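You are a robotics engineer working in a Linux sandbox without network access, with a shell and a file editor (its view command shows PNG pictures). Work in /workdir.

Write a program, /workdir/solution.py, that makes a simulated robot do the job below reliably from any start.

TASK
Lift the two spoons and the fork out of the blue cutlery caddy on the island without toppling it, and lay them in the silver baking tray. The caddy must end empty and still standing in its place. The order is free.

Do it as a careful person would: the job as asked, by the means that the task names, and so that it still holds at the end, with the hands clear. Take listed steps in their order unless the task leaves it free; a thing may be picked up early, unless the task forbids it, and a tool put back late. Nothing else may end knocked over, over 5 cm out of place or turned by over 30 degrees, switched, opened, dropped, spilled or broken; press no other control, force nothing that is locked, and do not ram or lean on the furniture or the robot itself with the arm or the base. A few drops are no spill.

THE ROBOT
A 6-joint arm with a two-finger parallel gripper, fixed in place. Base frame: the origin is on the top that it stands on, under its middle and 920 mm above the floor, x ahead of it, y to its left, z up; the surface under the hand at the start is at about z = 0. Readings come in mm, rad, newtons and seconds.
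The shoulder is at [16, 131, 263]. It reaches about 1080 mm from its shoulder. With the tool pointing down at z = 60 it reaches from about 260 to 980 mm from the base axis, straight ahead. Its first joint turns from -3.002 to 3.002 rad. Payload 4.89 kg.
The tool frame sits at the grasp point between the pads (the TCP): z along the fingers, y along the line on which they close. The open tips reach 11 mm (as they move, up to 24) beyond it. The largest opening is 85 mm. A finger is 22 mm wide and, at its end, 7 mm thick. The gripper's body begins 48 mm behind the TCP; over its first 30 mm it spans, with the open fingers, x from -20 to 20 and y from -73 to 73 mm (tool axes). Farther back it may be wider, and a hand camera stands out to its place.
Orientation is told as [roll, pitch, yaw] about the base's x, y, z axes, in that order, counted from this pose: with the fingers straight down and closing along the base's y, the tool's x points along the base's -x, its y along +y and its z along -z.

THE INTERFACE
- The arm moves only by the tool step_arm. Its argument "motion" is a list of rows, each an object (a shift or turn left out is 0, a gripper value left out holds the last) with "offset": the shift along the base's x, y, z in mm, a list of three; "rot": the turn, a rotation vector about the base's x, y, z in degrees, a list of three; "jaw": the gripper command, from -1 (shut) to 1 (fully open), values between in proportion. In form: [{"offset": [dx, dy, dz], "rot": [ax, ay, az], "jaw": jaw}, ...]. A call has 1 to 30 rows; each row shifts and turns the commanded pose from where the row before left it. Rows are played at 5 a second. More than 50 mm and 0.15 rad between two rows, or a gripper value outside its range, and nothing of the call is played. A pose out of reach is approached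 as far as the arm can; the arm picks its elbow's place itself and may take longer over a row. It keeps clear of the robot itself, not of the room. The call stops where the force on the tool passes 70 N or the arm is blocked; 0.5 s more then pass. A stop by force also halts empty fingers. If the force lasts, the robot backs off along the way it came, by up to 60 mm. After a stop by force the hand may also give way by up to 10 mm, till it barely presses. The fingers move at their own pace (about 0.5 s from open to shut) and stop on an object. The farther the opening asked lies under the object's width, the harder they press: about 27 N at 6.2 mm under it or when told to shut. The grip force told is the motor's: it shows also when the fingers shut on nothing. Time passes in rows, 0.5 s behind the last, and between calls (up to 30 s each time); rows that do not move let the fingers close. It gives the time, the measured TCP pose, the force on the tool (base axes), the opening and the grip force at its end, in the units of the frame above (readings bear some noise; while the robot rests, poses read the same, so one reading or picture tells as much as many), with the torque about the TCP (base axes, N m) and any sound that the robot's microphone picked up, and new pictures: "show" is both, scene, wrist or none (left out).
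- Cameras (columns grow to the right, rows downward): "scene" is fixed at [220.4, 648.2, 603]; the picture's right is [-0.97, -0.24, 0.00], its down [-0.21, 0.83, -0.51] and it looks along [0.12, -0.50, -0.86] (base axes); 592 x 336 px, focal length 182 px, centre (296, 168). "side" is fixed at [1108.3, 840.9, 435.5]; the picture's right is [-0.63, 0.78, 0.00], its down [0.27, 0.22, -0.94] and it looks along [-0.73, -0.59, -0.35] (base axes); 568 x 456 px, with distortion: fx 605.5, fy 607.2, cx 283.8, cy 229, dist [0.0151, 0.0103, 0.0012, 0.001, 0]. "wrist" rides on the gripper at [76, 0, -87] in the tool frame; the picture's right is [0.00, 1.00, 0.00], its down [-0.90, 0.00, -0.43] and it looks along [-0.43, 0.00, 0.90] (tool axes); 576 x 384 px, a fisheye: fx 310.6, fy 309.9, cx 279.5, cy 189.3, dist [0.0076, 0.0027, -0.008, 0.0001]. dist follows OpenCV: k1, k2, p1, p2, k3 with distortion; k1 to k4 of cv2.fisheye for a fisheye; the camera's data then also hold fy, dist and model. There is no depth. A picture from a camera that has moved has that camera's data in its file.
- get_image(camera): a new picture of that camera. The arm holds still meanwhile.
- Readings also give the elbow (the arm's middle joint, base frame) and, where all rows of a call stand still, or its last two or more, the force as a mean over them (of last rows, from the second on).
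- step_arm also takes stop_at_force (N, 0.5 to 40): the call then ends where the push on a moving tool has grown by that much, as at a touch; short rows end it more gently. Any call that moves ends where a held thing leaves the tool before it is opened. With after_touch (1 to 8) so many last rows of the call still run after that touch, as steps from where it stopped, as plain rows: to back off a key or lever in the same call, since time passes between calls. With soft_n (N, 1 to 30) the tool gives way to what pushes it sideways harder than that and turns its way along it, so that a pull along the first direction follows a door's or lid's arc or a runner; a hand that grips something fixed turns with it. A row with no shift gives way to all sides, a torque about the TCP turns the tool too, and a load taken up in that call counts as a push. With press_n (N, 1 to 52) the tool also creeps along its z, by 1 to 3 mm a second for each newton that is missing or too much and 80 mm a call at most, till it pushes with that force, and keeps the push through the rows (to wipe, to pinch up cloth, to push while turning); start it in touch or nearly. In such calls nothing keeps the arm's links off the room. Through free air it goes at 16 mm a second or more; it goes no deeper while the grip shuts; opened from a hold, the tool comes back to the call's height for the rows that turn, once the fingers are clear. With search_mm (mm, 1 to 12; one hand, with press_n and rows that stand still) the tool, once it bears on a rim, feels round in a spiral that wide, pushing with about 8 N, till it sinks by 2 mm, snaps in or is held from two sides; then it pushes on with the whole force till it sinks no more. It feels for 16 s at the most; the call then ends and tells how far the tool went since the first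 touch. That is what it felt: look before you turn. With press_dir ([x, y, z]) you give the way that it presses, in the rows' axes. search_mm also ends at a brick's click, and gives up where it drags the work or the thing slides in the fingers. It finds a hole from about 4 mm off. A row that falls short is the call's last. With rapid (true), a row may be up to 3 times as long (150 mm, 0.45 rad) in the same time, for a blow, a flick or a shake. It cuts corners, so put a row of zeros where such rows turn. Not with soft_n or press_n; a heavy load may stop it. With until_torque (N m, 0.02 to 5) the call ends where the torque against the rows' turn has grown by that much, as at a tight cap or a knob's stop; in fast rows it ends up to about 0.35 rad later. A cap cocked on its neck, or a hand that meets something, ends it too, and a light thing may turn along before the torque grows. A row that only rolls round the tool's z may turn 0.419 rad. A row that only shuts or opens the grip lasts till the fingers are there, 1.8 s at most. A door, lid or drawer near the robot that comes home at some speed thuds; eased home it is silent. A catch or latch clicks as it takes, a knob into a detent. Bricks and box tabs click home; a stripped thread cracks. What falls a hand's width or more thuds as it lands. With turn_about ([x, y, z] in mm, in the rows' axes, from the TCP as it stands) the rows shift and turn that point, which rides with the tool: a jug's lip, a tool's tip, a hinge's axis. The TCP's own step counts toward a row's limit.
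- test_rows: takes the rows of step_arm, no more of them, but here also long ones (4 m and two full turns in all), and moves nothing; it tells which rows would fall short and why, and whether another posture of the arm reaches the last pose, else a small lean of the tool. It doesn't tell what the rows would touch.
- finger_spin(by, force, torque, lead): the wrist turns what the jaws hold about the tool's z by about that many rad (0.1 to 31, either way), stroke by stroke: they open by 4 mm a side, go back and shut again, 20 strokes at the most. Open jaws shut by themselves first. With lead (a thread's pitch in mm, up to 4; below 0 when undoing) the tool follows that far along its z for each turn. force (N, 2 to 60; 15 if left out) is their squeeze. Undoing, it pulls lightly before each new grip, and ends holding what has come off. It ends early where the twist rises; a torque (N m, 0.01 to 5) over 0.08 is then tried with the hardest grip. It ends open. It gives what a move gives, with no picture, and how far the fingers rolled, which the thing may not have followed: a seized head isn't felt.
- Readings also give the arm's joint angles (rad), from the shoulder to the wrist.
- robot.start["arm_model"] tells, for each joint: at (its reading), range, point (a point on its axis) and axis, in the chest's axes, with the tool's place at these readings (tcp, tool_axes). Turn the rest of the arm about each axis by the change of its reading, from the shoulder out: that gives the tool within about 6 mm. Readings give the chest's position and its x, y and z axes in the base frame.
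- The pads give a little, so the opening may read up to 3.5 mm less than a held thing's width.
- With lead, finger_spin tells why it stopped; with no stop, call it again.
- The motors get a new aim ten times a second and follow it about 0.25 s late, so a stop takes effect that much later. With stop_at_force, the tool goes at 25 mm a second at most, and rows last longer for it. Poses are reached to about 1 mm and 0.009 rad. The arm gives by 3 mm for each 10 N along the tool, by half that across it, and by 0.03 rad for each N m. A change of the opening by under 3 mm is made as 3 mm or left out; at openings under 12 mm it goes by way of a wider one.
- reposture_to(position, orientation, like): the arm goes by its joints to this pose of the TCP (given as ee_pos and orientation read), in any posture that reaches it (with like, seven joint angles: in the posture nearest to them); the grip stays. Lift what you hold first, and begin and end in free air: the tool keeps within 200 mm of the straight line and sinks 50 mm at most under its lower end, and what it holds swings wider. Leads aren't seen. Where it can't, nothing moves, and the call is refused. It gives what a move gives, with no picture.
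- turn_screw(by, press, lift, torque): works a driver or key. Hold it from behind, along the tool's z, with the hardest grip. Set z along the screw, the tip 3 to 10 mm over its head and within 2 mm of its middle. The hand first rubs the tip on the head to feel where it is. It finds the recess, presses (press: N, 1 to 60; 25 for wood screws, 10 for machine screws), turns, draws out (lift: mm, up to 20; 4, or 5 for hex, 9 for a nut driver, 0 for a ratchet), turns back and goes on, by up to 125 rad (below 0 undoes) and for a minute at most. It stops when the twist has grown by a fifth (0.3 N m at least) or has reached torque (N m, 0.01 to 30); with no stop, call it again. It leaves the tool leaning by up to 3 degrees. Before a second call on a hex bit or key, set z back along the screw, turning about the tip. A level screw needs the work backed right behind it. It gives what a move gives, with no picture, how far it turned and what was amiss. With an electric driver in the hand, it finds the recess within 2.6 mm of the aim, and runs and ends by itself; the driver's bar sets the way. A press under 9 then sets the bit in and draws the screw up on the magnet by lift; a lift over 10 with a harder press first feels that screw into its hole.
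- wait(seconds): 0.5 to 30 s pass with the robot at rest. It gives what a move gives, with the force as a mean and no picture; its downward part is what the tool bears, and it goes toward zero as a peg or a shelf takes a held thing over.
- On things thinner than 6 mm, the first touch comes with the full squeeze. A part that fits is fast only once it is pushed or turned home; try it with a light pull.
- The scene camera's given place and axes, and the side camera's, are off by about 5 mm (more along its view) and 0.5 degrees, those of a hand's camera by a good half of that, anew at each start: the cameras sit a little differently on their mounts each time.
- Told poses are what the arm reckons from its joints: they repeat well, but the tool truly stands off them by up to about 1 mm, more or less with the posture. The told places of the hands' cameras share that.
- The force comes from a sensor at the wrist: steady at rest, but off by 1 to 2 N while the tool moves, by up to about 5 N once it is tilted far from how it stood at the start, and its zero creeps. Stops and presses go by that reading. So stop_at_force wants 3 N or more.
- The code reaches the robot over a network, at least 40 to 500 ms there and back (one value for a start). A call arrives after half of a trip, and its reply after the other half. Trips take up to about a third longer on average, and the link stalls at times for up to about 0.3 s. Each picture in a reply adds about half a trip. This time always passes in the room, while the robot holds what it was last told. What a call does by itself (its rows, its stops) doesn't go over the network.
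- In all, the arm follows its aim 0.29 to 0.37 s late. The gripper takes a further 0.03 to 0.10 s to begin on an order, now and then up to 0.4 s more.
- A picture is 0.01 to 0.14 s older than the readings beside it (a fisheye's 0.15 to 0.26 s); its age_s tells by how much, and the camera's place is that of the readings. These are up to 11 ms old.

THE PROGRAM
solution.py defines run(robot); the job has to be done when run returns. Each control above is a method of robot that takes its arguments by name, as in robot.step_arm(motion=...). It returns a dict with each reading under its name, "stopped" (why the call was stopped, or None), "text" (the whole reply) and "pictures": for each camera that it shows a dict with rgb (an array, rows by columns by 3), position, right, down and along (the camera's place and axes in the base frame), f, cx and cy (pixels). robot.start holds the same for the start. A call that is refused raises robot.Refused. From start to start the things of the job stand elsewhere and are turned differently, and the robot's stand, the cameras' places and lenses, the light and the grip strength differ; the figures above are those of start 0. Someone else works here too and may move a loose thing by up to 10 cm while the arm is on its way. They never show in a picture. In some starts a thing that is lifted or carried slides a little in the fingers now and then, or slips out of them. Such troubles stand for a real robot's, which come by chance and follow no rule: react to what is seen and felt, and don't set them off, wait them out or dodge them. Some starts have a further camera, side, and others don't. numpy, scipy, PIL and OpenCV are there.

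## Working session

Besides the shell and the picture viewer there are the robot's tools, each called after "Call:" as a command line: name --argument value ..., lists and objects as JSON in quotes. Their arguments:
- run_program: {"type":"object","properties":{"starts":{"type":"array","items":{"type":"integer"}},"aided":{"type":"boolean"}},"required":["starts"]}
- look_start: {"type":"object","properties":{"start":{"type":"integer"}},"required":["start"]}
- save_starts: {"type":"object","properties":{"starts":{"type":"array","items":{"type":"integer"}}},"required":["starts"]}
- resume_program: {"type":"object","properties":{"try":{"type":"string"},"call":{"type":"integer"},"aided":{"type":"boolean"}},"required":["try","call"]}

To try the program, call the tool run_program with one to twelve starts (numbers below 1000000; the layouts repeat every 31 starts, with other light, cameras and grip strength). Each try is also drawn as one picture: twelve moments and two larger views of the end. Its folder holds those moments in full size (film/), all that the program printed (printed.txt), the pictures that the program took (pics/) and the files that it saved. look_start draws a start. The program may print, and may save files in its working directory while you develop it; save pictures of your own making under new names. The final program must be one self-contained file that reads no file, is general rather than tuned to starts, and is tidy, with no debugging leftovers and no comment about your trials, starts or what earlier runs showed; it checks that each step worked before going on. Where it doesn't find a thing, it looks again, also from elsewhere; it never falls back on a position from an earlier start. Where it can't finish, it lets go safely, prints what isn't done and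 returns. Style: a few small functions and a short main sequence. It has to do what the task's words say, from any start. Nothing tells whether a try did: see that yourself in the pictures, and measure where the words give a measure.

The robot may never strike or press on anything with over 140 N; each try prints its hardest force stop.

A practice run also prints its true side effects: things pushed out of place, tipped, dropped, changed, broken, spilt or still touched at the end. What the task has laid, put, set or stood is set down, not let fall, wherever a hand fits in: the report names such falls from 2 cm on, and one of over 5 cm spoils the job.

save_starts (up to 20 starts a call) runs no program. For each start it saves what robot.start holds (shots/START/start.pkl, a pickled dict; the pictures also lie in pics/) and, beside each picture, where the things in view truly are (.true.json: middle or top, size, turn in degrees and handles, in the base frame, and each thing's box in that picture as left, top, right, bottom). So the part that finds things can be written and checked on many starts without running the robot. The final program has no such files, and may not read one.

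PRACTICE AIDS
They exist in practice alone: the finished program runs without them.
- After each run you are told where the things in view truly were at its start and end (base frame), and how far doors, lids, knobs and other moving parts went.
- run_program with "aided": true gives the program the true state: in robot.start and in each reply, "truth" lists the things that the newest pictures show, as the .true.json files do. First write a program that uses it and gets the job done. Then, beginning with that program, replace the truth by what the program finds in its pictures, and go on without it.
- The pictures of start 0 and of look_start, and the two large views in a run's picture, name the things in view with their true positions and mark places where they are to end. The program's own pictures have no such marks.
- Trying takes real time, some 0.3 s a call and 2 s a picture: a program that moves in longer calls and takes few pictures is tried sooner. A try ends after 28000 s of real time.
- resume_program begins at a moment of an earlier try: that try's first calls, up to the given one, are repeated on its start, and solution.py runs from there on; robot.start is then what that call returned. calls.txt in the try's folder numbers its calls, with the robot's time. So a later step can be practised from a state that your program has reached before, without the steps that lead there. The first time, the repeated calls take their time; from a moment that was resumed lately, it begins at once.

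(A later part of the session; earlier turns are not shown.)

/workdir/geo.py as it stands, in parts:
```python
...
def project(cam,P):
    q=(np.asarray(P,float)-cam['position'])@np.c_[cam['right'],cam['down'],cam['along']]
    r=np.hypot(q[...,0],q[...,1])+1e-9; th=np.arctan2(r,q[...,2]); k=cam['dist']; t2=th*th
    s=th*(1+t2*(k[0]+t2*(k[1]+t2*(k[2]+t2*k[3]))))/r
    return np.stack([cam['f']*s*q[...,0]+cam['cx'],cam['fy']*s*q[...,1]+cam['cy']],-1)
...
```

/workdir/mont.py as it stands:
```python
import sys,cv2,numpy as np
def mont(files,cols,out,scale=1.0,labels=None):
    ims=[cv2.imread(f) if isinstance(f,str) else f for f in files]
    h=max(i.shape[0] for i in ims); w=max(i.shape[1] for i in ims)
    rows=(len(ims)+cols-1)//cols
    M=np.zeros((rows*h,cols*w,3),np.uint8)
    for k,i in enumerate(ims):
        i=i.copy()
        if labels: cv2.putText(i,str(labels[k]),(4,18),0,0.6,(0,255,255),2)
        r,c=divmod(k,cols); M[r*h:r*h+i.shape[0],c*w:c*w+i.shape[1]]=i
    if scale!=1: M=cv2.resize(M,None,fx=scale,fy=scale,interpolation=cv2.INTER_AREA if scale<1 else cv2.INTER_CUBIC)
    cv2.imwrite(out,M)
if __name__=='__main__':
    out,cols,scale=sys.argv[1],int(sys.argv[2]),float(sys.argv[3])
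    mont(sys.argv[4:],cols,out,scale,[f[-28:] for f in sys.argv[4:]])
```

View /workdir/v/a.png

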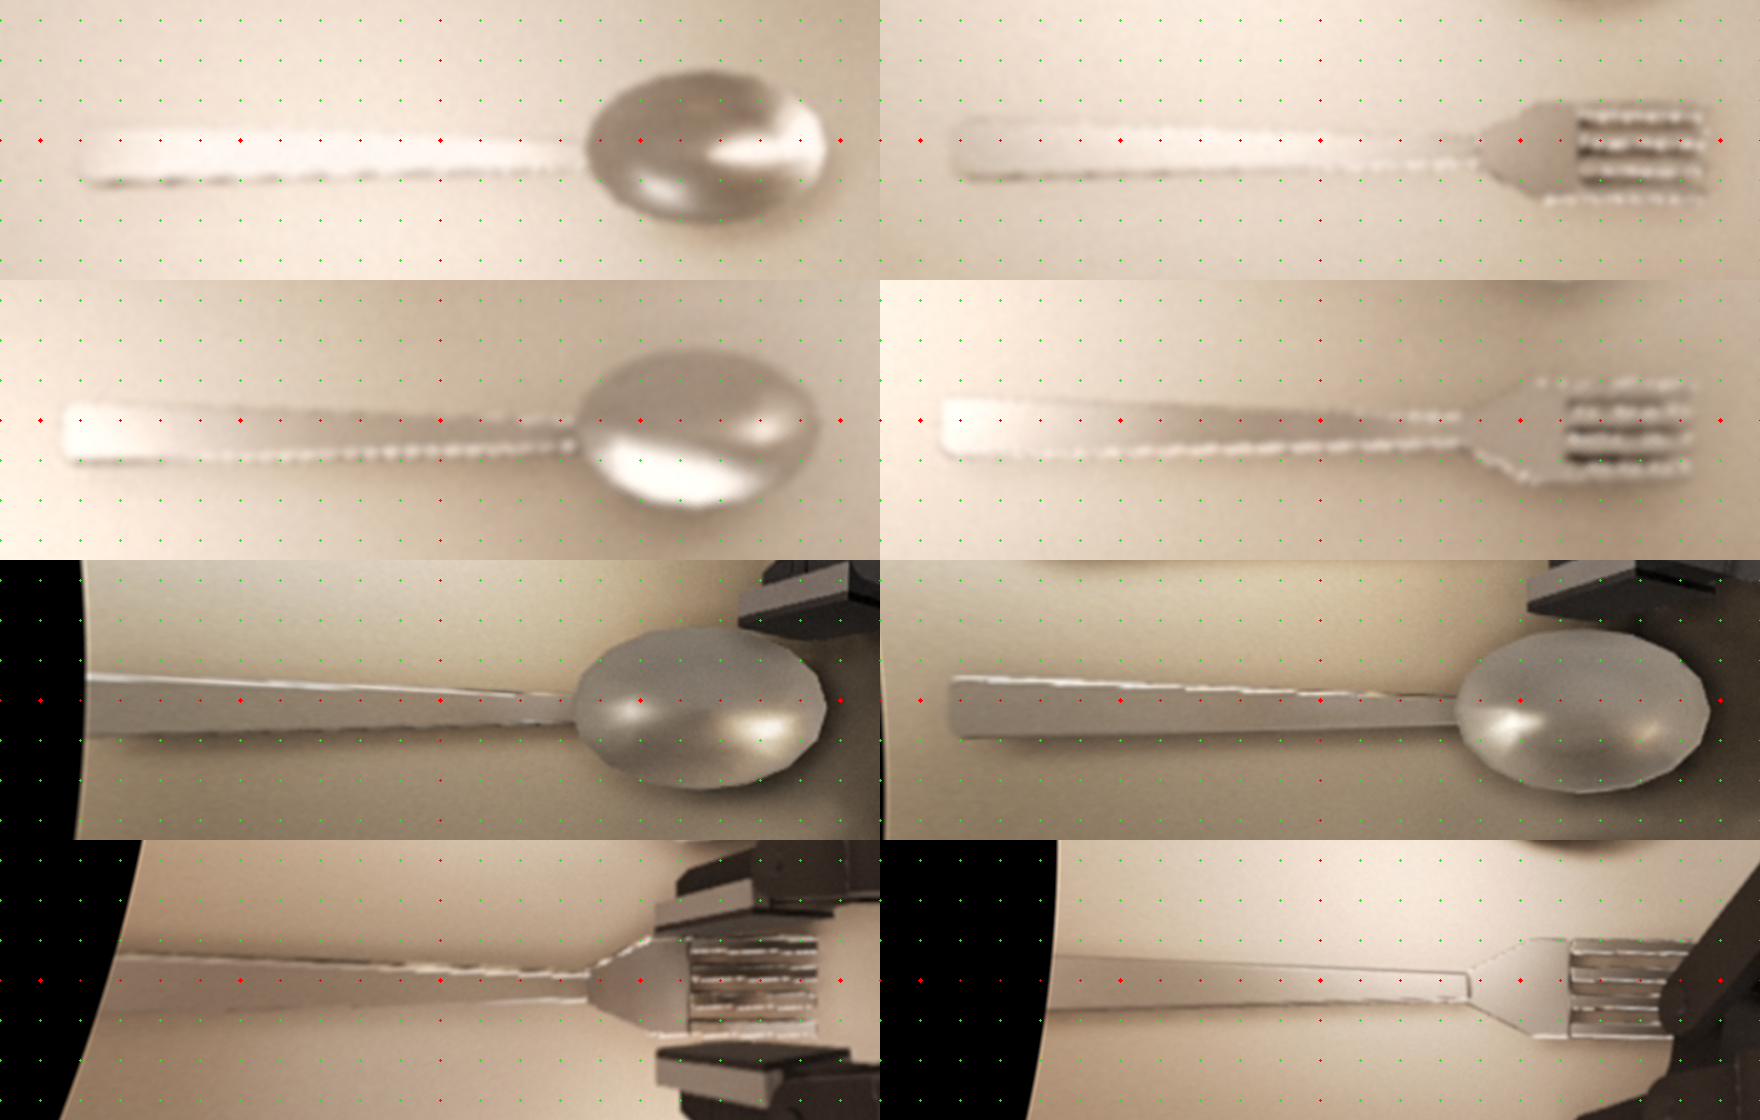

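View /workdir/v/b.png

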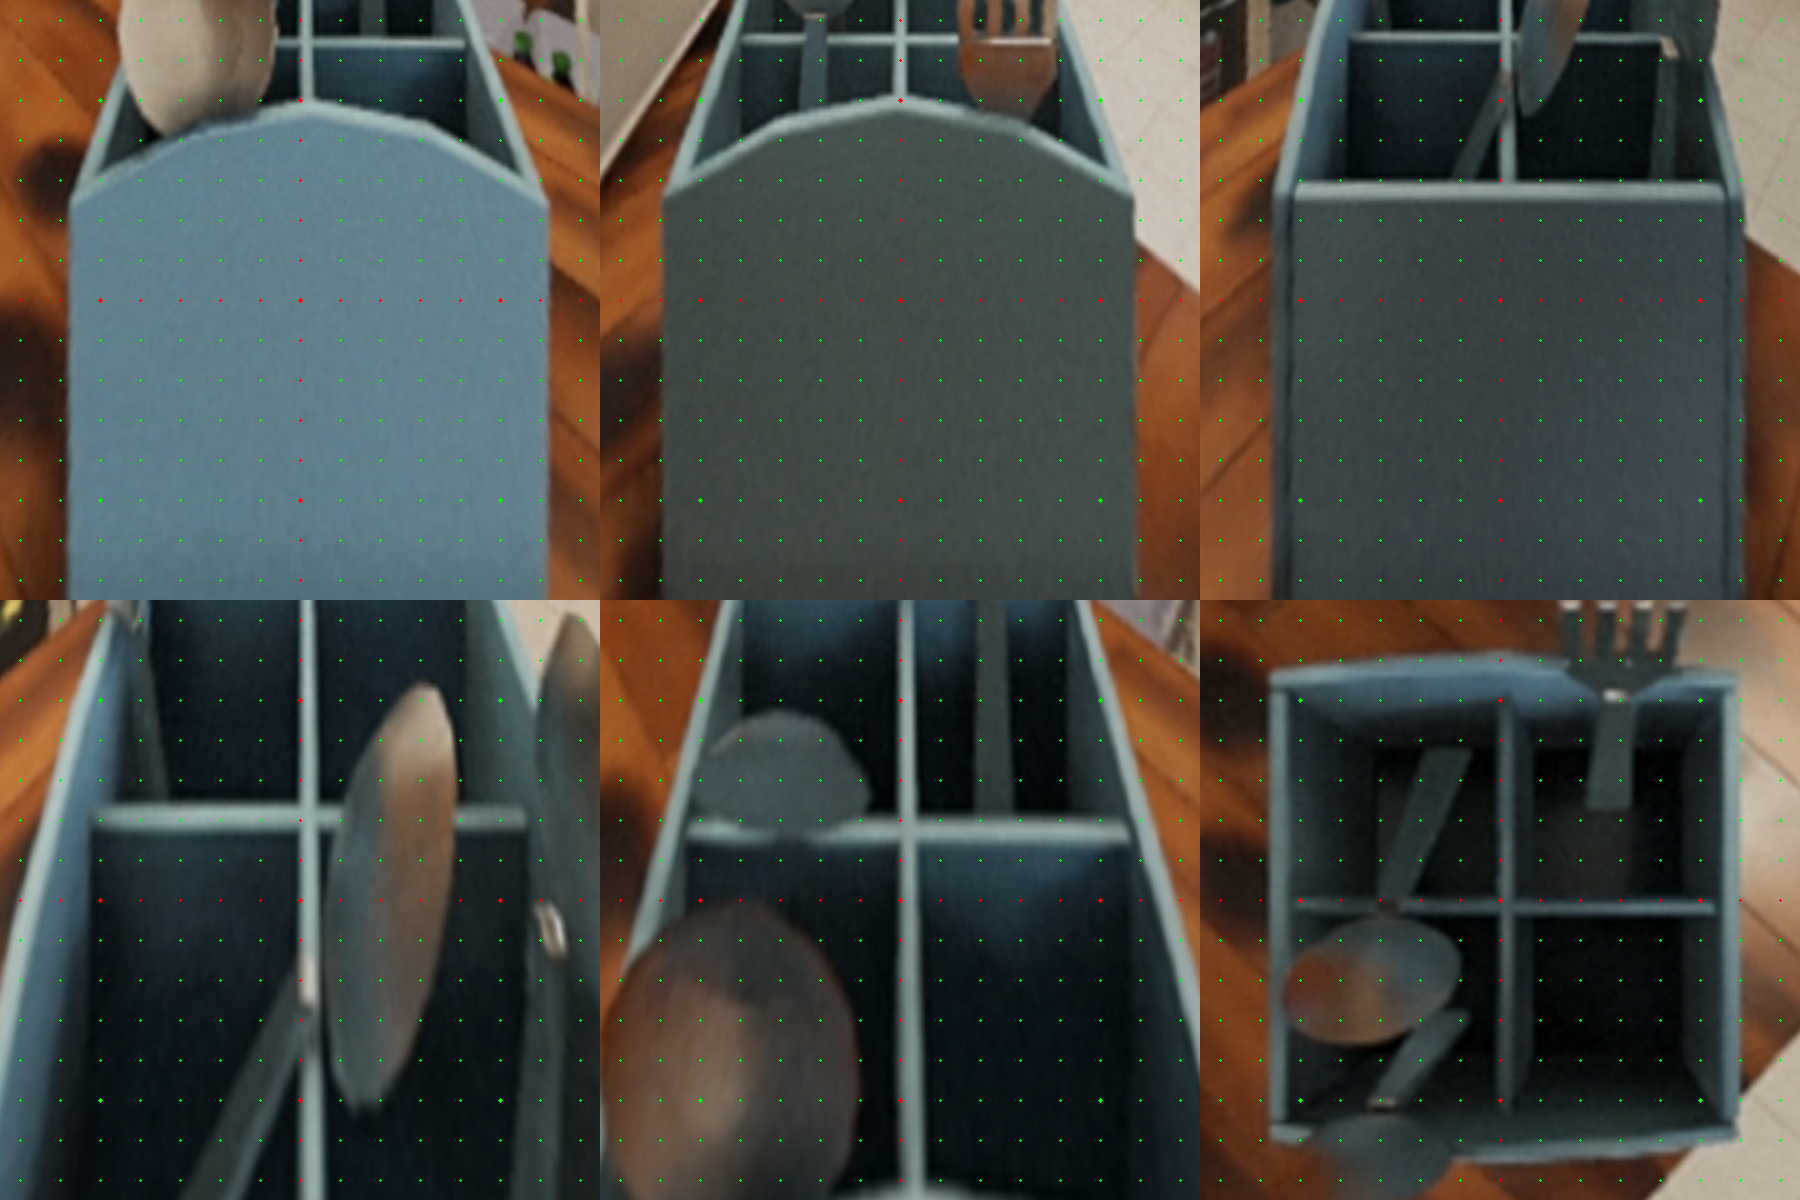

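```bash
cd /workdir; python3 - <<'E'
import pickle,numpy as np,glob
from scipy.spatial.transform import Rotation as Rot
R0=np.diag([-1.,1,-1])
for f in sorted(glob.glob('runs/005_*/shots.pkl')):
    S=pickle.load(open(f,'rb')); o=[]
    for tag,r in S:
        if tag in('lifted','over','low','down') and r['width']>1:
            R=Rot.from_euler('xyz',r['orientation']).as_matrix()@R0; p=np.array(r['ee_pos'])
            q=min([(np.array(t['centre'])-p)@R for t in r['truth'] if t['name'] in('spoon','fork')],key=lambda q:np.linalg.norm(q-[49,0,59]))
            o.append(('|' if tag=='lifted' else '')+'%d,%d,%d'%tuple(np.round(q))+('(z%.0f w%.1f)'%(p[2],r['width']) if tag=='down' else ''))
    print(f[9:-10],' '.join(o))
E
```

```text
start1 |49,0,58 41,0,67 43,0,66 52,0,58(z32 w8.2) |49,0,57 47,1,61 44,1,65 51,1,56(z30 w3.1) |49,0,59 47,0,61 46,-1,61 51,0,57(z31 w8.2)
start10 |50,0,58 50,0,58 49,0,59 51,0,57(z32 w8.0) |48,0,59 48,0,58 49,0,59 50,1,57(z30 w2.8) |49,-1,58 49,0,58 49,0,58 50,0,57(z32 w8.0)
start11 |48,0,59 48,0,60 48,0,59 50,0,57(z31 w8.0) |48,1,59 48,0,59 48,0,58 49,1,57(z30 w2.8) |49,0,58 49,-1,59 49,-1,58 51,0,57(z31 w8.0)
start13 |53,1,61 51,0,63 51,1,64 55,3,59(z31 w8.0) |49,1,59 47,1,62 47,1,61 51,1,57(z30 w3.2) |50,-1,57 47,1,65 45,0,66 55,1,58(z31 w8.0)
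start16 |48,0,59 49,0,59 49,0,59 51,0,56(z31 w7.9) |49,0,59 49,1,60 50,1,59 51,1,57(z30 w3.2) |49,-1,59 49,0,59 49,0,59 51,0,57(z31 w7.9)
start18 |48,0,59 48,1,65 48,1,65 54,1,59(z32 w8.0) |48,0,59 49,1,59 46,0,63 49,1,57(z31 w3.2) |51,0,61 48,0,64 47,0,65 52,1,60(z37 w8.0)
start2 |51,0,61 51,-1,64 51,0,63 55,1,60(z32 w8.0) |50,1,61 38,0,74 46,1,69 54,1,59(z30 w3.2) |49,0,58 48,0,57 48,-1,58 50,0,56(z32 w8.0)
start24 |48,0,59 48,0,60 48,1,60 50,0,58(z31 w8.2) |48,1,58 48,1,59 48,1,60 50,1,57(z30 w3.1) |49,0,58 50,0,58 49,0,58 51,1,58(z32 w8.2)
start29 
start3 |48,0,58 47,0,59 48,0,58 49,1,56(z32 w7.9) |48,0,58 48,0,58 48,0,58 50,0,55(z31 w3.1) |48,0,58 49,0,58 49,0,58 50,0,57(z32 w7.9)
start5 |48,0,59 48,0,59 48,-1,60 51,0,57(z31 w8.2) |48,1,57 41,0,67 42,1,66 50,1,56(z30 w3.1) |50,-1,58 42,0,65 42,0,66 51,0,57(z31 w8.2)
start7 |48,-1,59 48,0,59 48,0,59 48,0,59(z95 w8.1) |48,0,58 49,1,58 48,1,58 49,0,58(z61 w2.9) |49,-1,59 49,-1,58 49,-1,58 48,-1,58(z42 w8.1)
```

```bash
cd /workdir; cat > vis.py <<'E'
import cv2
import numpy as np
from scipy.spatial.transform import Rotation

UP = np.array([0.0, 0.0, 1.0])
RNG = np.random.default_rng(0)

# Shapes of the things, in mm.
CADDY_HALF, WALL, DIVIDER_TOP, WALL_TOP = 60.0, 5.0, 117.0, 125.0
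GABLE = [(-60, 125), (-32, 141.5), (0, 148), (32, 141.5), (60, 125)]
TRAY_HALF, TRAY_TOP, TRAY_FLOOR = np.array([195.0, 135.0]), 17.0, 4.0
GRIP_TO_FOOT = 164.0


def unit(v):
    return v / np.linalg.norm(v, axis=-1, keepdims=True)


def heading(angle):
    return np.stack([np.cos(angle), np.sin(angle), np.zeros_like(angle)], -1)


def wrap(angle):
    return (angle + np.pi) % (2 * np.pi) - np.pi


def strokes(corners, step):
    """Cuts a polyline into short strokes: an array of (start, end) pairs."""
    cuts = []
    for a, b in zip(np.array(corners[:-1], float), np.array(corners[1:], float)):
        points = np.linspace(a, b, max(1, round(np.linalg.norm(b - a) / step)) + 1)
        cuts += zip(points[:-1], points[1:])
    return np.array(cuts)


def caddy_outline():
    lines = []
    for side in (-1, 1):
        for out in (CADDY_HALF - 0.5, CADDY_HALF - WALL + 0.5):
            lines.append([(x, side * out, z) for x, z in GABLE])
            lines.append([(side * out, -55, WALL_TOP), (side * out, 55, WALL_TOP)])
        lines.append([(side * 1.5, -55, DIVIDER_TOP), (side * 1.5, 55, DIVIDER_TOP)])
        lines.append([(-55, side * 1.5, DIVIDER_TOP), (55, side * 1.5, DIVIDER_TOP)])
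    return np.concatenate([strokes(line, 16) for line in lines])


def tray_outline():
    x, y = TRAY_HALF
    lines = [[(-x + 20, s * y, TRAY_TOP), (x - 20, s * y, TRAY_TOP)] for s in (-1, 1)]
    lines += [[(s * x, -y + 20, TRAY_TOP), (s * x, y - 20, TRAY_TOP)] for s in (-1, 1)]
    return np.concatenate([strokes(line, 20) for line in lines])


def cutlery_outlines():
    """Outlines with the origin at the grip point, x from handle to head and z through the face."""
    turn = np.linspace(-2.85, 2.85, 27)
    spoon = [np.c_[31.5 * np.cos(turn) - 5, 20 * np.sin(turn), 4 + 0 * turn]]
    fork = []
    for s in (-1, 1):
        spoon.append([(-GRIP_TO_FOOT, 7.5 * s, -2), (-37, 3.5 * s, -2)])
        fork.append([(-GRIP_TO_FOOT, 7.5 * s, 0), (-32, 3.5 * s, 0), (-16, 12.5 * s, 0), (26, 12.5 * s, 0)])
        fork += [[(-6, y * s, 0), (26, y * s, 0)] for y in (2, 5.3, 9.2)]
    return {name: np.concatenate([strokes(line, 11) for line in lines])
            for name, lines in (("spoon", spoon), ("fork", fork))}


CADDY, TRAY, CUTLERY = caddy_outline(), tray_outline(), cutlery_outlines()


class View:
    """A wrist picture with its camera, its edge directions and its colour classes."""

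    def __init__(self, picture, opening):
        self.camera = picture
        self.origin = np.array(picture["position"], np.float32)
        self.axes = np.c_[picture["right"], picture["down"], picture["along"]].astype(np.float32)
        rgb = cv2.GaussianBlur(picture["rgb"].astype(np.float32), (0, 0), 0.7)
        rows, columns = np.indices(rgb.shape[:2])
        clear = (rows < picture["cy"] + 24) | (abs(columns - picture["cx"]) < opening - 5)
        gx, gy = cv2.Sobel(rgb, -1, 1, 0) / 8, cv2.Sobel(rgb, -1, 0, 1) / 8
        contrast = cv2.GaussianBlur((gx * gx + gy * gy).sum(2), (0, 0), 2.5) + 8
        edges = np.dstack([(gy * gy - gx * gx).sum(2), -2 * (gx * gy).sum(2)]) / contrast[..., None]
        edges /= np.maximum(1, np.linalg.norm(edges, axis=2, keepdims=True) / 1.5)
        edges *= clear[..., None]
        self.edges = [cv2.GaussianBlur(edges, (0, 0), blur) for blur in (0.6, 1.6, 3.2)]
        r, g, b = rgb.transpose(2, 0, 1) + 4
        teal = (g > 1.13 * r) & (b > 0.9 * g) & (g - r > 0.5 * (b - r))
        grey = np.clip((0.3 - abs(r - b) / (r + b)) / 0.08, -1, 1)
        self.colours = (np.dstack([teal, grey, clear]) * clear[..., None]).astype(np.float32)

    def project(self, points):
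        """Fisheye pixels of base-frame points, as complex numbers."""
        cam = self.camera
        q = (points.astype(np.float32) - self.origin).reshape(-1, 3) @ self.axes
        x, y, z = q.T
        radius = np.sqrt(x * x + y * y) + np.float32(1e-6)
        angle = np.arctan2(radius, z)
        scale = angle * np.polyval(np.float32([*cam["dist"][::-1], 1]), angle * angle) / radius
        u, v = float(cam["f"]) * scale * x + float(cam["cx"]), float(cam["fy"]) * scale * y + float(cam["cy"])
        return u.reshape(points.shape[:-1]), v.reshape(points.shape[:-1])

    def colours_at(self, points):
        return cv2.remap(self.colours, *self.project(points), cv2.INTER_LINEAR)

    def support(self, lines, blur):
        """How well the picture's edges run along each stroke."""
        u, v = self.project(lines)
        du, dv = u[..., 1] - u[..., 0], v[..., 1] - v[..., 0]
        edge = cv2.remap(self.edges[blur], u[..., 0] + du / 2, v[..., 0] + dv / 2, cv2.INTER_LINEAR)
        return (edge[..., 0] * (du * du - dv * dv) + edge[..., 1] * 2 * du * dv) / (du * du + dv * dv + 4)


def placed(outline, origins, axes):
    lines = outline.reshape(-1, 3).astype(np.float32) @ axes.transpose(0, 2, 1).astype(np.float32)
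    return (lines + origins[:, None].astype(np.float32)).reshape(len(origins), -1, 2, 3)


def upright(outline, poses, z=0.0):
    """An outline at each of the poses (x, y, yaw)."""
    axes = Rotation.from_euler("z", poses[:, 2:3]).as_matrix()
    return placed(outline, np.c_[poses[:, :2], np.full(len(poses), z)], axes)


def match(views, lines, blur):
    return np.mean([view.support(lines, blur).mean(1) for view in views], 0)


def lattice(*ranges):
    return np.stack(np.meshgrid(*ranges, indexing="ij"), -1).reshape(-1, len(ranges))


def best_fit(score, guesses, step, keep=12):
    """Maximises score(poses, blur): the best guesses are refined on ever sharper edges."""
    values = np.concatenate([score(guesses[i:i + 1500], 2) for i in range(0, len(guesses), 1500)])
    poses = guesses[np.argsort(-values)[:keep]]
    for blur, size in ((2, 1), (2, .6), (1, .6), (1, .4), (1, .3), (0, .2), (0, .15), (0, .1), (0, .06)):
        shifts = RNG.normal(size=(len(poses), 48, len(step))) * step * size
        shifts[:, 0] = 0
        trials = poses[:, None] + shifts
        values = score(trials.reshape(-1, len(step)), blur).reshape(len(poses), -1)
        poses = trials[np.arange(len(poses)), values.argmax(1)]
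    return poses[values.max(1).argmax()], values.max()


def colour_map(views, z, cell=10.0):
    """Teal and grey of the plane at height z, averaged over the views, on a grid round the base."""
    ticks = np.arange(-1100, 1101, cell)
    grid = lattice(ticks, ticks, [z]).reshape(len(ticks), len(ticks), 3)
    total = sum(view.colours_at(grid) for view in views)
    seen = np.maximum(total[..., 2], 1)
    return grid[..., :2], total[..., 0] / seen, total[..., 1] / seen


def fit_caddy(views):
    """The caddy's pose (x, y, yaw) and the quality of the fit."""
    grid, teal, _ = colour_map(views, DIVIDER_TOP)
    teal = cv2.blur(teal, (11, 11)) * (np.linalg.norm(grid, axis=2) < 1000)
    x, y = grid.reshape(-1, 2)[teal.argmax()]
    near = np.arange(-48, 49, 4)
    guesses = lattice(x + near, y + near, np.radians(np.arange(0, 180, 6)))
    return best_fit(lambda p, blur: match(views, upright(CADDY, p), blur), guesses, [3, 3, 0.05])


def align(view, caddy):
    """Takes up the camera's mounting error so that the view shows the caddy where it stands."""
    lines = upright(CADDY, caddy[None])
    near = np.arange(-6, 7, 2.0)
    shift, quality = best_fit(lambda s, blur: match([view], lines + s[:, None, None], blur),
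                              lattice(near, near, [0]), [1.5, 1.5, 2.5], keep=3)
    view.origin -= shift
    return shift, quality


def fit_tray(views):
    """The tray's pose (x, y, yaw) and the quality of the fit."""
    grid, _, grey = colour_map(views, TRAY_TOP)
    cells = lattice(np.arange(-270, 271, 10), np.arange(-270, 271, 10), [0])
    guesses = []
    for yaw in np.radians(np.arange(0, 180, 5)):
        out = (abs(cells @ np.c_[heading(yaw), heading(yaw + np.pi / 2)]) - TRAY_HALF).max(1)
        inside, ring = (out < -5) & (out > -60), (out > 5) & (out < 35)
        template = (inside / inside.sum() - ring / ring.sum()).reshape(55, 55)
        response = cv2.filter2D(grey, -1, template) * (np.linalg.norm(grid, axis=2) < 950)
        guesses += [(*xy, yaw) for xy in grid.reshape(-1, 2)[np.argsort(-response, axis=None)[:60]]]

    def score(poses, blur):
        lines = upright(TRAY, poses)
        seen = sum(view.colours_at(lines[:, :, 0])[..., 2] for view in views)
        return (sum(view.support(lines, blur) for view in views) / np.maximum(seen, 1)).mean(1)
    return best_fit(score, np.array(guesses), [6, 6, 0.04])


def standing_frames(poses):
    """Grip points and axes in the caddy's frame, from poses (grip x, y, foot x, y, roll)."""
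    span = poses[:, :2] - poses[:, 2:4]
    rise = np.sqrt(np.maximum(GRIP_TO_FOOT ** 2 - (span ** 2).sum(1), 1))
    along = unit(np.c_[span, rise])
    face = unit(np.cross(along, heading(poses[:, 4])))
    return np.c_[poses[:, :2], rise + WALL], np.stack([along, np.cross(face, along), face], -1)


def fit_standing(views, caddy, kind, cell):
    """The best pose of one kind of cutlery standing in the compartment with the signs cell."""
    turn, shift = Rotation.from_euler("z", caddy[2]).as_matrix(), np.r_[caddy[:2], 0]
    outline = CUTLERY[kind]
    weight = np.where(outline[:, 0, 0] > -38, 1.0, 0.6)

    def score(poses, blur):
        grips, axes = standing_frames(poses)
        local = placed(outline, grips, axes)[:, :, 0]
        lines = placed(outline, grips @ turn.T + shift, turn @ axes)
        total = 0
        for view in views:
            ray = ((view.origin - shift) @ turn).astype(np.float32) - local
            mouth = (local + ray * ((DIVIDER_TOP - local[..., 2:]) / ray[..., 2:]))[..., :2] * np.float32(cell)
            shown = (local[..., 2] > DIVIDER_TOP) | (np.maximum(abs(mouth[..., 0] - 28), abs(mouth[..., 1] - 28)) < 26)
            total = total + (view.support(lines, blur) * shown) @ weight
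        neck = poses[:, 2:4] + axes[:, :2, 0] / axes[:, 2:, 0] * (DIVIDER_TOP - WALL)
        astray = np.maximum(abs(np.c_[neck * cell, poses[:, 2:4] * cell] - 28.5) - 27, 0).sum(1)
        return total / (len(views) * weight.sum()) - 0.02 * astray

    spots = lattice(*[np.arange(3, 56, 4.0)] * 2, *[[5, 20, 36, 52]] * 2, np.radians(np.arange(0, 360 if kind == "spoon" else 180, 30)))
    neck, foot = spots[:, :2] * cell, spots[:, 2:4] * cell
    grips = foot + unit(np.c_[neck - foot, np.full(len(spots), DIVIDER_TOP - WALL)])[:, :2] * GRIP_TO_FOOT
    pose, quality = best_fit(score, np.c_[grips, foot, spots[:, 4]], [2.5, 2.5, 8, 8, 0.25], keep=30)
    grips, axes = standing_frames(pose[None])
    return turn @ grips[0] + shift, turn @ axes[0], quality
E
cat > t1.py <<'E'
import sys,glob,pickle,time
from vis import *
def tr(r,n): return [t for t in r['truth'] if t['name']==n]
def tgrip(t):
    y=np.radians(t['yaw']); l=np.radians(abs(t['tilt']-90)); a=heading(y)*np.sin(l)+UP*np.cos(l)
    return np.array(t['centre'])+69*a,a,heading(y)
for f in sorted(glob.glob('runs/005_*/shots.pkl'))[:int(sys.argv[1])]:
    if '29' in f: continue
    S=pickle.load(open(f,'rb'))
    for tag in ('caddy0','caddy2'):
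        rs=[r for t,r in S if t==tag]
        if tag=='caddy0': rs=rs[::2]
        t0=time.time()
        V=[View(r['pictures']['wrist'],r['width']) for r in rs]
        c,q=fit_caddy(V); T=tr(rs[0],'cutlery caddy')[0]
        print(f[9:-10],tag,'caddy err',np.round(c[:2]-T['centre'][:2],1),round((np.degrees(c[2])-T['yaw']+90)%180-90,1),round(q,2),[ (np.round(s@v.axes,1).tolist(),round(float(q),2)) for v in V for s,q in [align(v,c)]],round(time.time()-t0,1))
        P=[t for t in rs[0]['truth'] if t['name'] in('spoon','fork')]
        for cell in ((1,1),(1,-1),(-1,1),(-1,-1)):
            o=[]
            for kind in CUTLERY:
                g,A,q=fit_standing(V,c,kind,np.array(cell))
                t=min(P,key=lambda t:np.linalg.norm(tgrip(t)[0]-g)); G,a,n=tgrip(t)
                e=g-G
                o.append(f"{kind} q={q:.2f} "+(f"{t['name']} dn={e@n:.1f} dw={e@np.cross(UP,n):.1f} dz={e[2]:.1f} lean={np.degrees(np.arccos(A[:,0]@a)):.1f} roll={np.degrees(np.arcsin(A[:,1]@n)):.0f}" if np.linalg.norm(e)<15 else '-'))
            print('     ',cell,' | '.join(o))
        print('   ',round(time.time()-t0,1))
E
python3 t1.py 3
```

```text
start1 caddy0 caddy err [-1.5  1.8] 0.1 0.66 [([-0.5, -0.6, 1.0], 0.84), ([-3.2, 0.1, 1.5], 0.77), ([-2.7, -2.6, -0.8], 0.91)] 0.6
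      (1, 1) spoon q=0.44 - | fork q=0.48 -
      (1, -1) spoon q=0.38 - | fork q=0.65 fork dn=-1.5 dw=-1.7 dz=-1.0 lean=0.7 roll=-1
      (-1, 1) spoon q=0.64 spoon dn=2.1 dw=1.1 dz=-1.0 lean=1.5 roll=-0 | fork q=0.49 -
      (-1, -1) spoon q=0.67 spoon dn=2.4 dw=1.2 dz=-0.2 lean=0.4 roll=1 | fork q=0.50 -
    5.6
start1 caddy2 caddy err [-2.1  1.6] -0.3 0.72 [([-3.6, -2.9, -0.8], 1.03), ([-3.7, 0.6, 1.6], 0.87), ([-0.4, 0.4, 1.2], 0.95)] 0.5
      (1, 1) spoon q=0.38 - | fork q=0.44 -
      (1, -1) spoon q=0.41 - | fork q=0.46 -
      (-1, 1) spoon q=0.40 - | fork q=0.51 -
      (-1, -1) spoon q=0.74 spoon dn=2.4 dw=2.0 dz=-0.7 lean=0.1 roll=-0 | fork q=0.58 -
    5.6
start10 caddy0 caddy err [-2.  -1.3] -0.2 0.6 [([2.2, -3.3, 5.3], 0.88), ([2.2, -1.4, 5.7], 0.84), ([0.5, -2.0, 5.3], 0.87)] 0.4
      (1, 1) spoon q=0.40 - | fork q=0.47 -
      (1, -1) spoon q=0.41 - | fork q=0.55 fork dn=2.4 dw=-1.6 dz=-1.3 lean=1.5 roll=-1
      (-1, 1) spoon q=0.59 spoon dn=0.2 dw=1.5 dz=-1.0 lean=1.3 roll=-1 | fork q=0.50 -
      (-1, -1) spoon q=0.68 spoon dn=-0.6 dw=1.8 dz=-0.4 lean=0.5 roll=-0 | fork q=0.47 -
    5.6
start10 caddy2 caddy err [-2.3 -2. ] -0.2 0.62 [([-0.2, -1.7, 5.3], 1.04), ([2.4, -0.9, 6.4], 0.93), ([2.8, -3.3, 5.3], 0.92)] 0.4
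      (1, 1) spoon q=0.34 - | fork q=0.38 -
      (1, -1) spoon q=0.36 - | fork q=0.39 -
      (-1, 1) spoon q=0.38 - | fork q=0.48 -
      (-1, -1) spoon q=0.70 spoon dn=-0.9 dw=2.3 dz=-0.4 lean=0.2 roll=-1 | fork q=0.54 -
    5.3
start11 caddy0 caddy err [0.6 0.3] 0.6 0.52 [([0.8, -4.4, -4.9], 0.89), ([1.8, -3.9, -3.8], 0.84), ([1.4, -3.4, -4.5], 0.97)] 0.5
      (1, 1) spoon q=0.66 spoon dn=0.7 dw=-0.0 dz=0.2 lean=1.0 roll=1 | fork q=0.67 -
      (1, -1) spoon q=0.61 spoon dn=0.6 dw=-0.2 dz=-1.0 lean=1.5 roll=-2 | fork q=0.66 -
      (-1, 1) spoon q=0.54 - | fork q=0.54 -
      (-1, -1) spoon q=0.48 - | fork q=0.48 -
    5.4
start11 caddy2 caddy err [1.4 0.6] -0.1 0.67 [([1.8, -4.0, -4.7], 1.1), ([1.5, -4.5, -3.8], 0.98), ([0.7, -4.0, -3.9], 0.92)] 0.5
      (1, 1) spoon q=0.69 spoon dn=1.6 dw=-0.3 dz=0.1 lean=0.8 roll=0 | fork q=0.49 -
      (1, -1) spoon q=0.33 - | fork q=0.54 -
      (-1, 1) spoon q=0.39 - | fork q=0.50 -
      (-1, -1) spoon q=0.33 - | fork q=0.45 -
    5.5
```

```bash
cd /workdir; python3 - <<'E'
s=open('vis.py').read()
a=s.index('def fit_caddy'); b=s.index('def fit_tray')
s=s[:a]+'''def fit_caddy(views):
    """The caddy's pose (x, y, yaw) and the quality of the fit."""
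    grid, teal, _ = colour_map(views, DIVIDER_TOP)
    teal = cv2.blur(teal, (11, 11)) * (np.linalg.norm(grid, axis=2) < 1000)
    x, y = grid.reshape(-1, 2)[teal.argmax()]
    near = np.arange(-48, 49, 4)
    guesses = lattice(x + near, y + near, np.radians(np.arange(0, 180, 6)))
    return best_fit(lambda p, blur: match(views, upright(CADDY, p), blur), guesses, [3, 3, 0.05])


def calibrate(views, caddy):
    """Refits the caddy together with the camera's mounting error, and corrects the views."""
    def score(poses, blur):
        lines = upright(CADDY, poses)
        return np.mean([match([view], lines - (poses[:, 3:] @ view.axes.T)[:, None, None], blur) for view in views], 0)

    near = np.arange(-6, 7, 3.0)
    guesses = lattice([0], [0], [0, np.pi / 2], near, near, near) + np.r_[caddy, 0, 0, 0]
    pose, _ = best_fit(score, guesses, [2, 2, 0.02, 2, 2, 3])
    for view in views:
        view.origin += view.axes @ pose[3:]
    return pose[:3], min(match([view], upright(CADDY, pose[None]), 0)[0] for view in views)


'''+s[b:]
s=s.replace('''        edges *= clear[..., None]
        self.edges = [cv2.GaussianBlur(edges, (0, 0), blur) for blur in (0.6, 1.6, 3.2)]
''','''        self.set_edges(edges * clear[..., None])
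''').replace('''    def project(self, points):''','''    def set_edges(self, edges):
        self.raw = edges.astype(np.float32)
        self.edges = [cv2.GaussianBlur(self.raw, (0, 0), blur) for blur in (0.6, 1.6, 3.2)]

    def erase(self, lines):
        """Forgets the edges that run along these strokes."""
        known = np.zeros_like(self.raw)
        for u, v in zip(*self.project(lines)):
            double = 2 * np.arctan2(v[1] - v[0], u[1] - u[0])
            cv2.line(known, (round(u[0]), round(v[0])), (round(u[1]), round(v[1])), (np.cos(double).item(), np.sin(double).item()), 5)
        along = (known * self.raw).sum(2) > 0.7 * np.linalg.norm(self.raw, axis=2)
        self.set_edges(self.raw * ~along[..., None])

    def project(self, points):''')
s=s.replace('''        total = 0
        for view in views:
            ray''','''        total = []
        for view in views:
            ray''').replace("total = total + (view.support(lines, blur) * shown) @ weight","total.append((view.support(lines, blur) * shown) @ weight / weight.sum())").replace("return total / (len(views) * weight.sum()) - 0.02 * astray","return np.mean(total, 0) - SD * np.std(total, 0) - 0.02 * astray")
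s=s.replace("GRIP_TO_FOOT = 164.0","GRIP_TO_FOOT = 164.0\nSD=0.5")
open('vis.py','w').write(s)
s=open('t1.py').read()
s=s.replace("        if tag=='caddy0': rs=rs[::2]\n","")
s=s.replace("c,q=fit_caddy(V);","c,q=fit_caddy(V); c,q2=calibrate(V,c); [v.erase(upright(CADDY,c[None])[0]) for v in V];")
s=s.replace("[ (np.round(s@v.axes,1).tolist(),round(float(q),2)) for v in V for s,q in [align(v,c)]]","round(q2,2),np.round((V[0].origin-V[0].camera['position'])@V[0].axes,1)")
open('t1.py','w').write(s)
E
python3 t1.py 4
```

```text
start1 caddy0 caddy err [0.1 0.9] -0.2 0.63 0.77 [ 2.2  0.9 -0.5] 1.0
      (1, 1) spoon q=0.14 - | fork q=0.17 -
      (1, -1) spoon q=0.25 - | fork q=0.51 fork dn=-0.7 dw=0.1 dz=-1.1 lean=1.0 roll=1
      (-1, 1) spoon q=0.29 spoon dn=-0.0 dw=-0.6 dz=-1.5 lean=1.4 roll=-2 | fork q=0.29 spoon dn=-3.0 dw=-4.2 dz=-1.2 lean=3.0 roll=9
      (-1, -1) spoon q=0.58 spoon dn=1.4 dw=-0.2 dz=-0.7 lean=0.1 roll=1 | fork q=0.22 spoon dn=-5.7 dw=-1.1 dz=0.2 lean=1.1 roll=15
    9.7
start1 caddy2 caddy err [0.2 0.9] -0.3 0.72 0.87 [ 2.3  0.9 -0.7] 0.4
      (1, 1) spoon q=0.19 - | fork q=0.15 -
      (1, -1) spoon q=0.21 - | fork q=0.23 -
      (-1, 1) spoon q=0.21 - | fork q=0.23 -
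      (-1, -1) spoon q=0.59 spoon dn=1.6 dw=-0.4 dz=-0.5 lean=0.2 roll=-1 | fork q=0.19 -
    4.8
start10 caddy0 caddy err [-1.2 -0.4] -0.1 0.54 0.83 [-1.5  2.3 -5.5] 0.9
      (1, 1) spoon q=0.16 - | fork q=0.20 -
      (1, -1) spoon q=0.24 fork dn=4.2 dw=-0.6 dz=-1.1 lean=1.8 roll=33 | fork q=0.41 fork dn=0.4 dw=-0.4 dz=-1.1 lean=1.0 roll=1
      (-1, 1) spoon q=0.27 spoon dn=0.1 dw=0.6 dz=-1.5 lean=1.6 roll=-0 | fork q=0.24 spoon dn=-2.9 dw=-3.8 dz=-1.2 lean=3.0 roll=6
      (-1, -1) spoon q=0.57 spoon dn=0.3 dw=1.0 dz=-0.5 lean=0.5 roll=0 | fork q=0.18 spoon dn=-1.8 dw=8.1 dz=0.8 lean=2.8 roll=25
    8.8
start10 caddy2 caddy err [-1.3 -0.6] -0.3 0.62 0.91 [-1.4  2.2 -5.6] 0.5
      (1, 1) spoon q=0.18 - | fork q=0.16 -
      (1, -1) spoon q=0.18 - | fork q=0.18 -
      (-1, 1) spoon q=0.20 - | fork q=0.24 -
      (-1, -1) spoon q=0.54 spoon dn=0.4 dw=1.1 dz=-0.5 lean=0.1 roll=-0 | fork q=0.19 -
    5.0
start11 caddy0 caddy err [0.9 0.8] 0.1 0.5 0.85 [-1.3  4.   4.6] 0.9
      (1, 1) spoon q=0.56 spoon dn=1.3 dw=0.2 dz=0.6 lean=1.0 roll=0 | fork q=0.17 spoon dn=2.7 dw=-6.6 dz=-2.1 lean=3.4 roll=-3
      (1, -1) spoon q=0.30 spoon dn=1.1 dw=-0.2 dz=-1.0 lean=1.5 roll=-1 | fork q=0.21 spoon dn=-3.7 dw=-5.5 dz=-1.6 lean=4.4 roll=0
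      (-1, 1) spoon q=0.22 fork dn=0.2 dw=-0.8 dz=-0.7 lean=1.1 roll=12 | fork q=0.40 fork dn=-1.1 dw=0.3 dz=-0.8 lean=0.4 roll=4
      (-1, -1) spoon q=0.17 - | fork q=0.16 -
    8.9
start11 caddy2 caddy err [1.  0.8] 0.2 0.67 0.92 [-1.3  4.1  4.1] 0.5
      (1, 1) spoon q=0.53 spoon dn=1.3 dw=0.2 dz=0.2 lean=0.8 roll=1 | fork q=0.23 -
      (1, -1) spoon q=0.23 - | fork q=0.21 -
      (-1, 1) spoon q=0.26 - | fork q=0.28 -
      (-1, -1) spoon q=0.24 - | fork q=0.24 -
    4.8
start13 caddy0 caddy err [0.1 0.6] 0.3 0.55 0.79 [-3.3  0.   2.3] 0.9
      (1, 1) spoon q=0.55 spoon dn=0.9 dw=0.7 dz=-0.3 lean=0.2 roll=0 | fork q=0.24 spoon dn=-5.8 dw=1.3 dz=-0.1 lean=0.5 roll=-24
      (1, -1) spoon q=0.35 spoon dn=0.7 dw=0.4 dz=-1.1 lean=1.7 roll=-1 | fork q=0.19 spoon dn=-2.6 dw=4.7 dz=-1.8 lean=2.4 roll=-13
      (-1, 1) spoon q=0.26 fork dn=-1.9 dw=-2.0 dz=-0.8 lean=1.4 roll=-16 | fork q=0.50 fork dn=-1.1 dw=0.2 dz=-1.0 lean=0.8 roll=1
      (-1, -1) spoon q=0.15 - | fork q=0.18 -
    9.0
start13 caddy2 caddy err [0.3 0.7] 0.3 0.75 0.98 [-3.5  0.1  2.3] 0.5
      (1, 1) spoon q=0.62 spoon dn=1.1 dw=0.7 dz=-0.3 lean=0.4 roll=0 | fork q=0.24 -
      (1, -1) spoon q=0.29 - | fork q=0.21 -
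      (-1, 1) spoon q=0.20 - | fork q=0.15 -
      (-1, -1) spoon q=0.24 - | fork q=0.20 -
    4.8
```

```bash
cd /workdir; cat > t2.py <<'E'
import sys,glob,pickle,time
from vis import *
from mont import mont
def draw(v,L,b=(150,0,410,260),k=2.4,col=(0,255,0)):
    im=cv2.resize(cv2.cvtColor(v.camera['rgb'],cv2.COLOR_RGB2BGR)[b[1]:b[3],b[0]:b[2]],None,fx=k,fy=k,interpolation=cv2.INTER_CUBIC)
    for l in L:
        for u,w in zip(*v.project(l)):
            cv2.circle(im,(int((u.mean()-b[0]+.5)*k),int((w.mean()-b[1]+.5)*k)),1,col,-1)
    return im
if __name__=='__main__':
    S=pickle.load(open(sys.argv[1],'rb'))
    rs=[r for t,r in S if t=='caddy0']
    V=[View(r['pictures']['wrist'],r['width']) for r in rs]
    c,q=fit_caddy(V); c,q2=calibrate(V,c); [v.erase(upright(CADDY,c[None])[0]) for v in V]
    L=[]
    for cell,kind in (((1,-1),'fork'),((-1,1),'spoon'),((-1,-1),'spoon')):
        g,A,q=fit_standing(V,c,kind,np.array(cell)); L.append(placed(CUTLERY[kind],g[None],A[None])[0])
        print([round(float(v.support(L[-1][None],0)[0][:26].mean()),2) for v in V])
    mont([draw(v,L) for v in V]+[cv2.cvtColor(cv2.resize(np.clip(np.linalg.norm(v.edges[0],axis=2)*170,0,255).astype(np.uint8)[0:260,150:410],None,fx=2.4,fy=2.4),cv2.COLOR_GRAY2BGR) for v in V[:3]],3,'v/a.png')
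E
python3 t2.py runs/005_start10/shots.pkl
```

```text
[0.99, 0.58, 0.25, 0.1, 0.32, 0.8]
[0.09, 0.03, 0.82, 0.51, 0.57, 0.38]
[0.51, 0.64, 0.86, 1.14, 0.85, 0.8]
```

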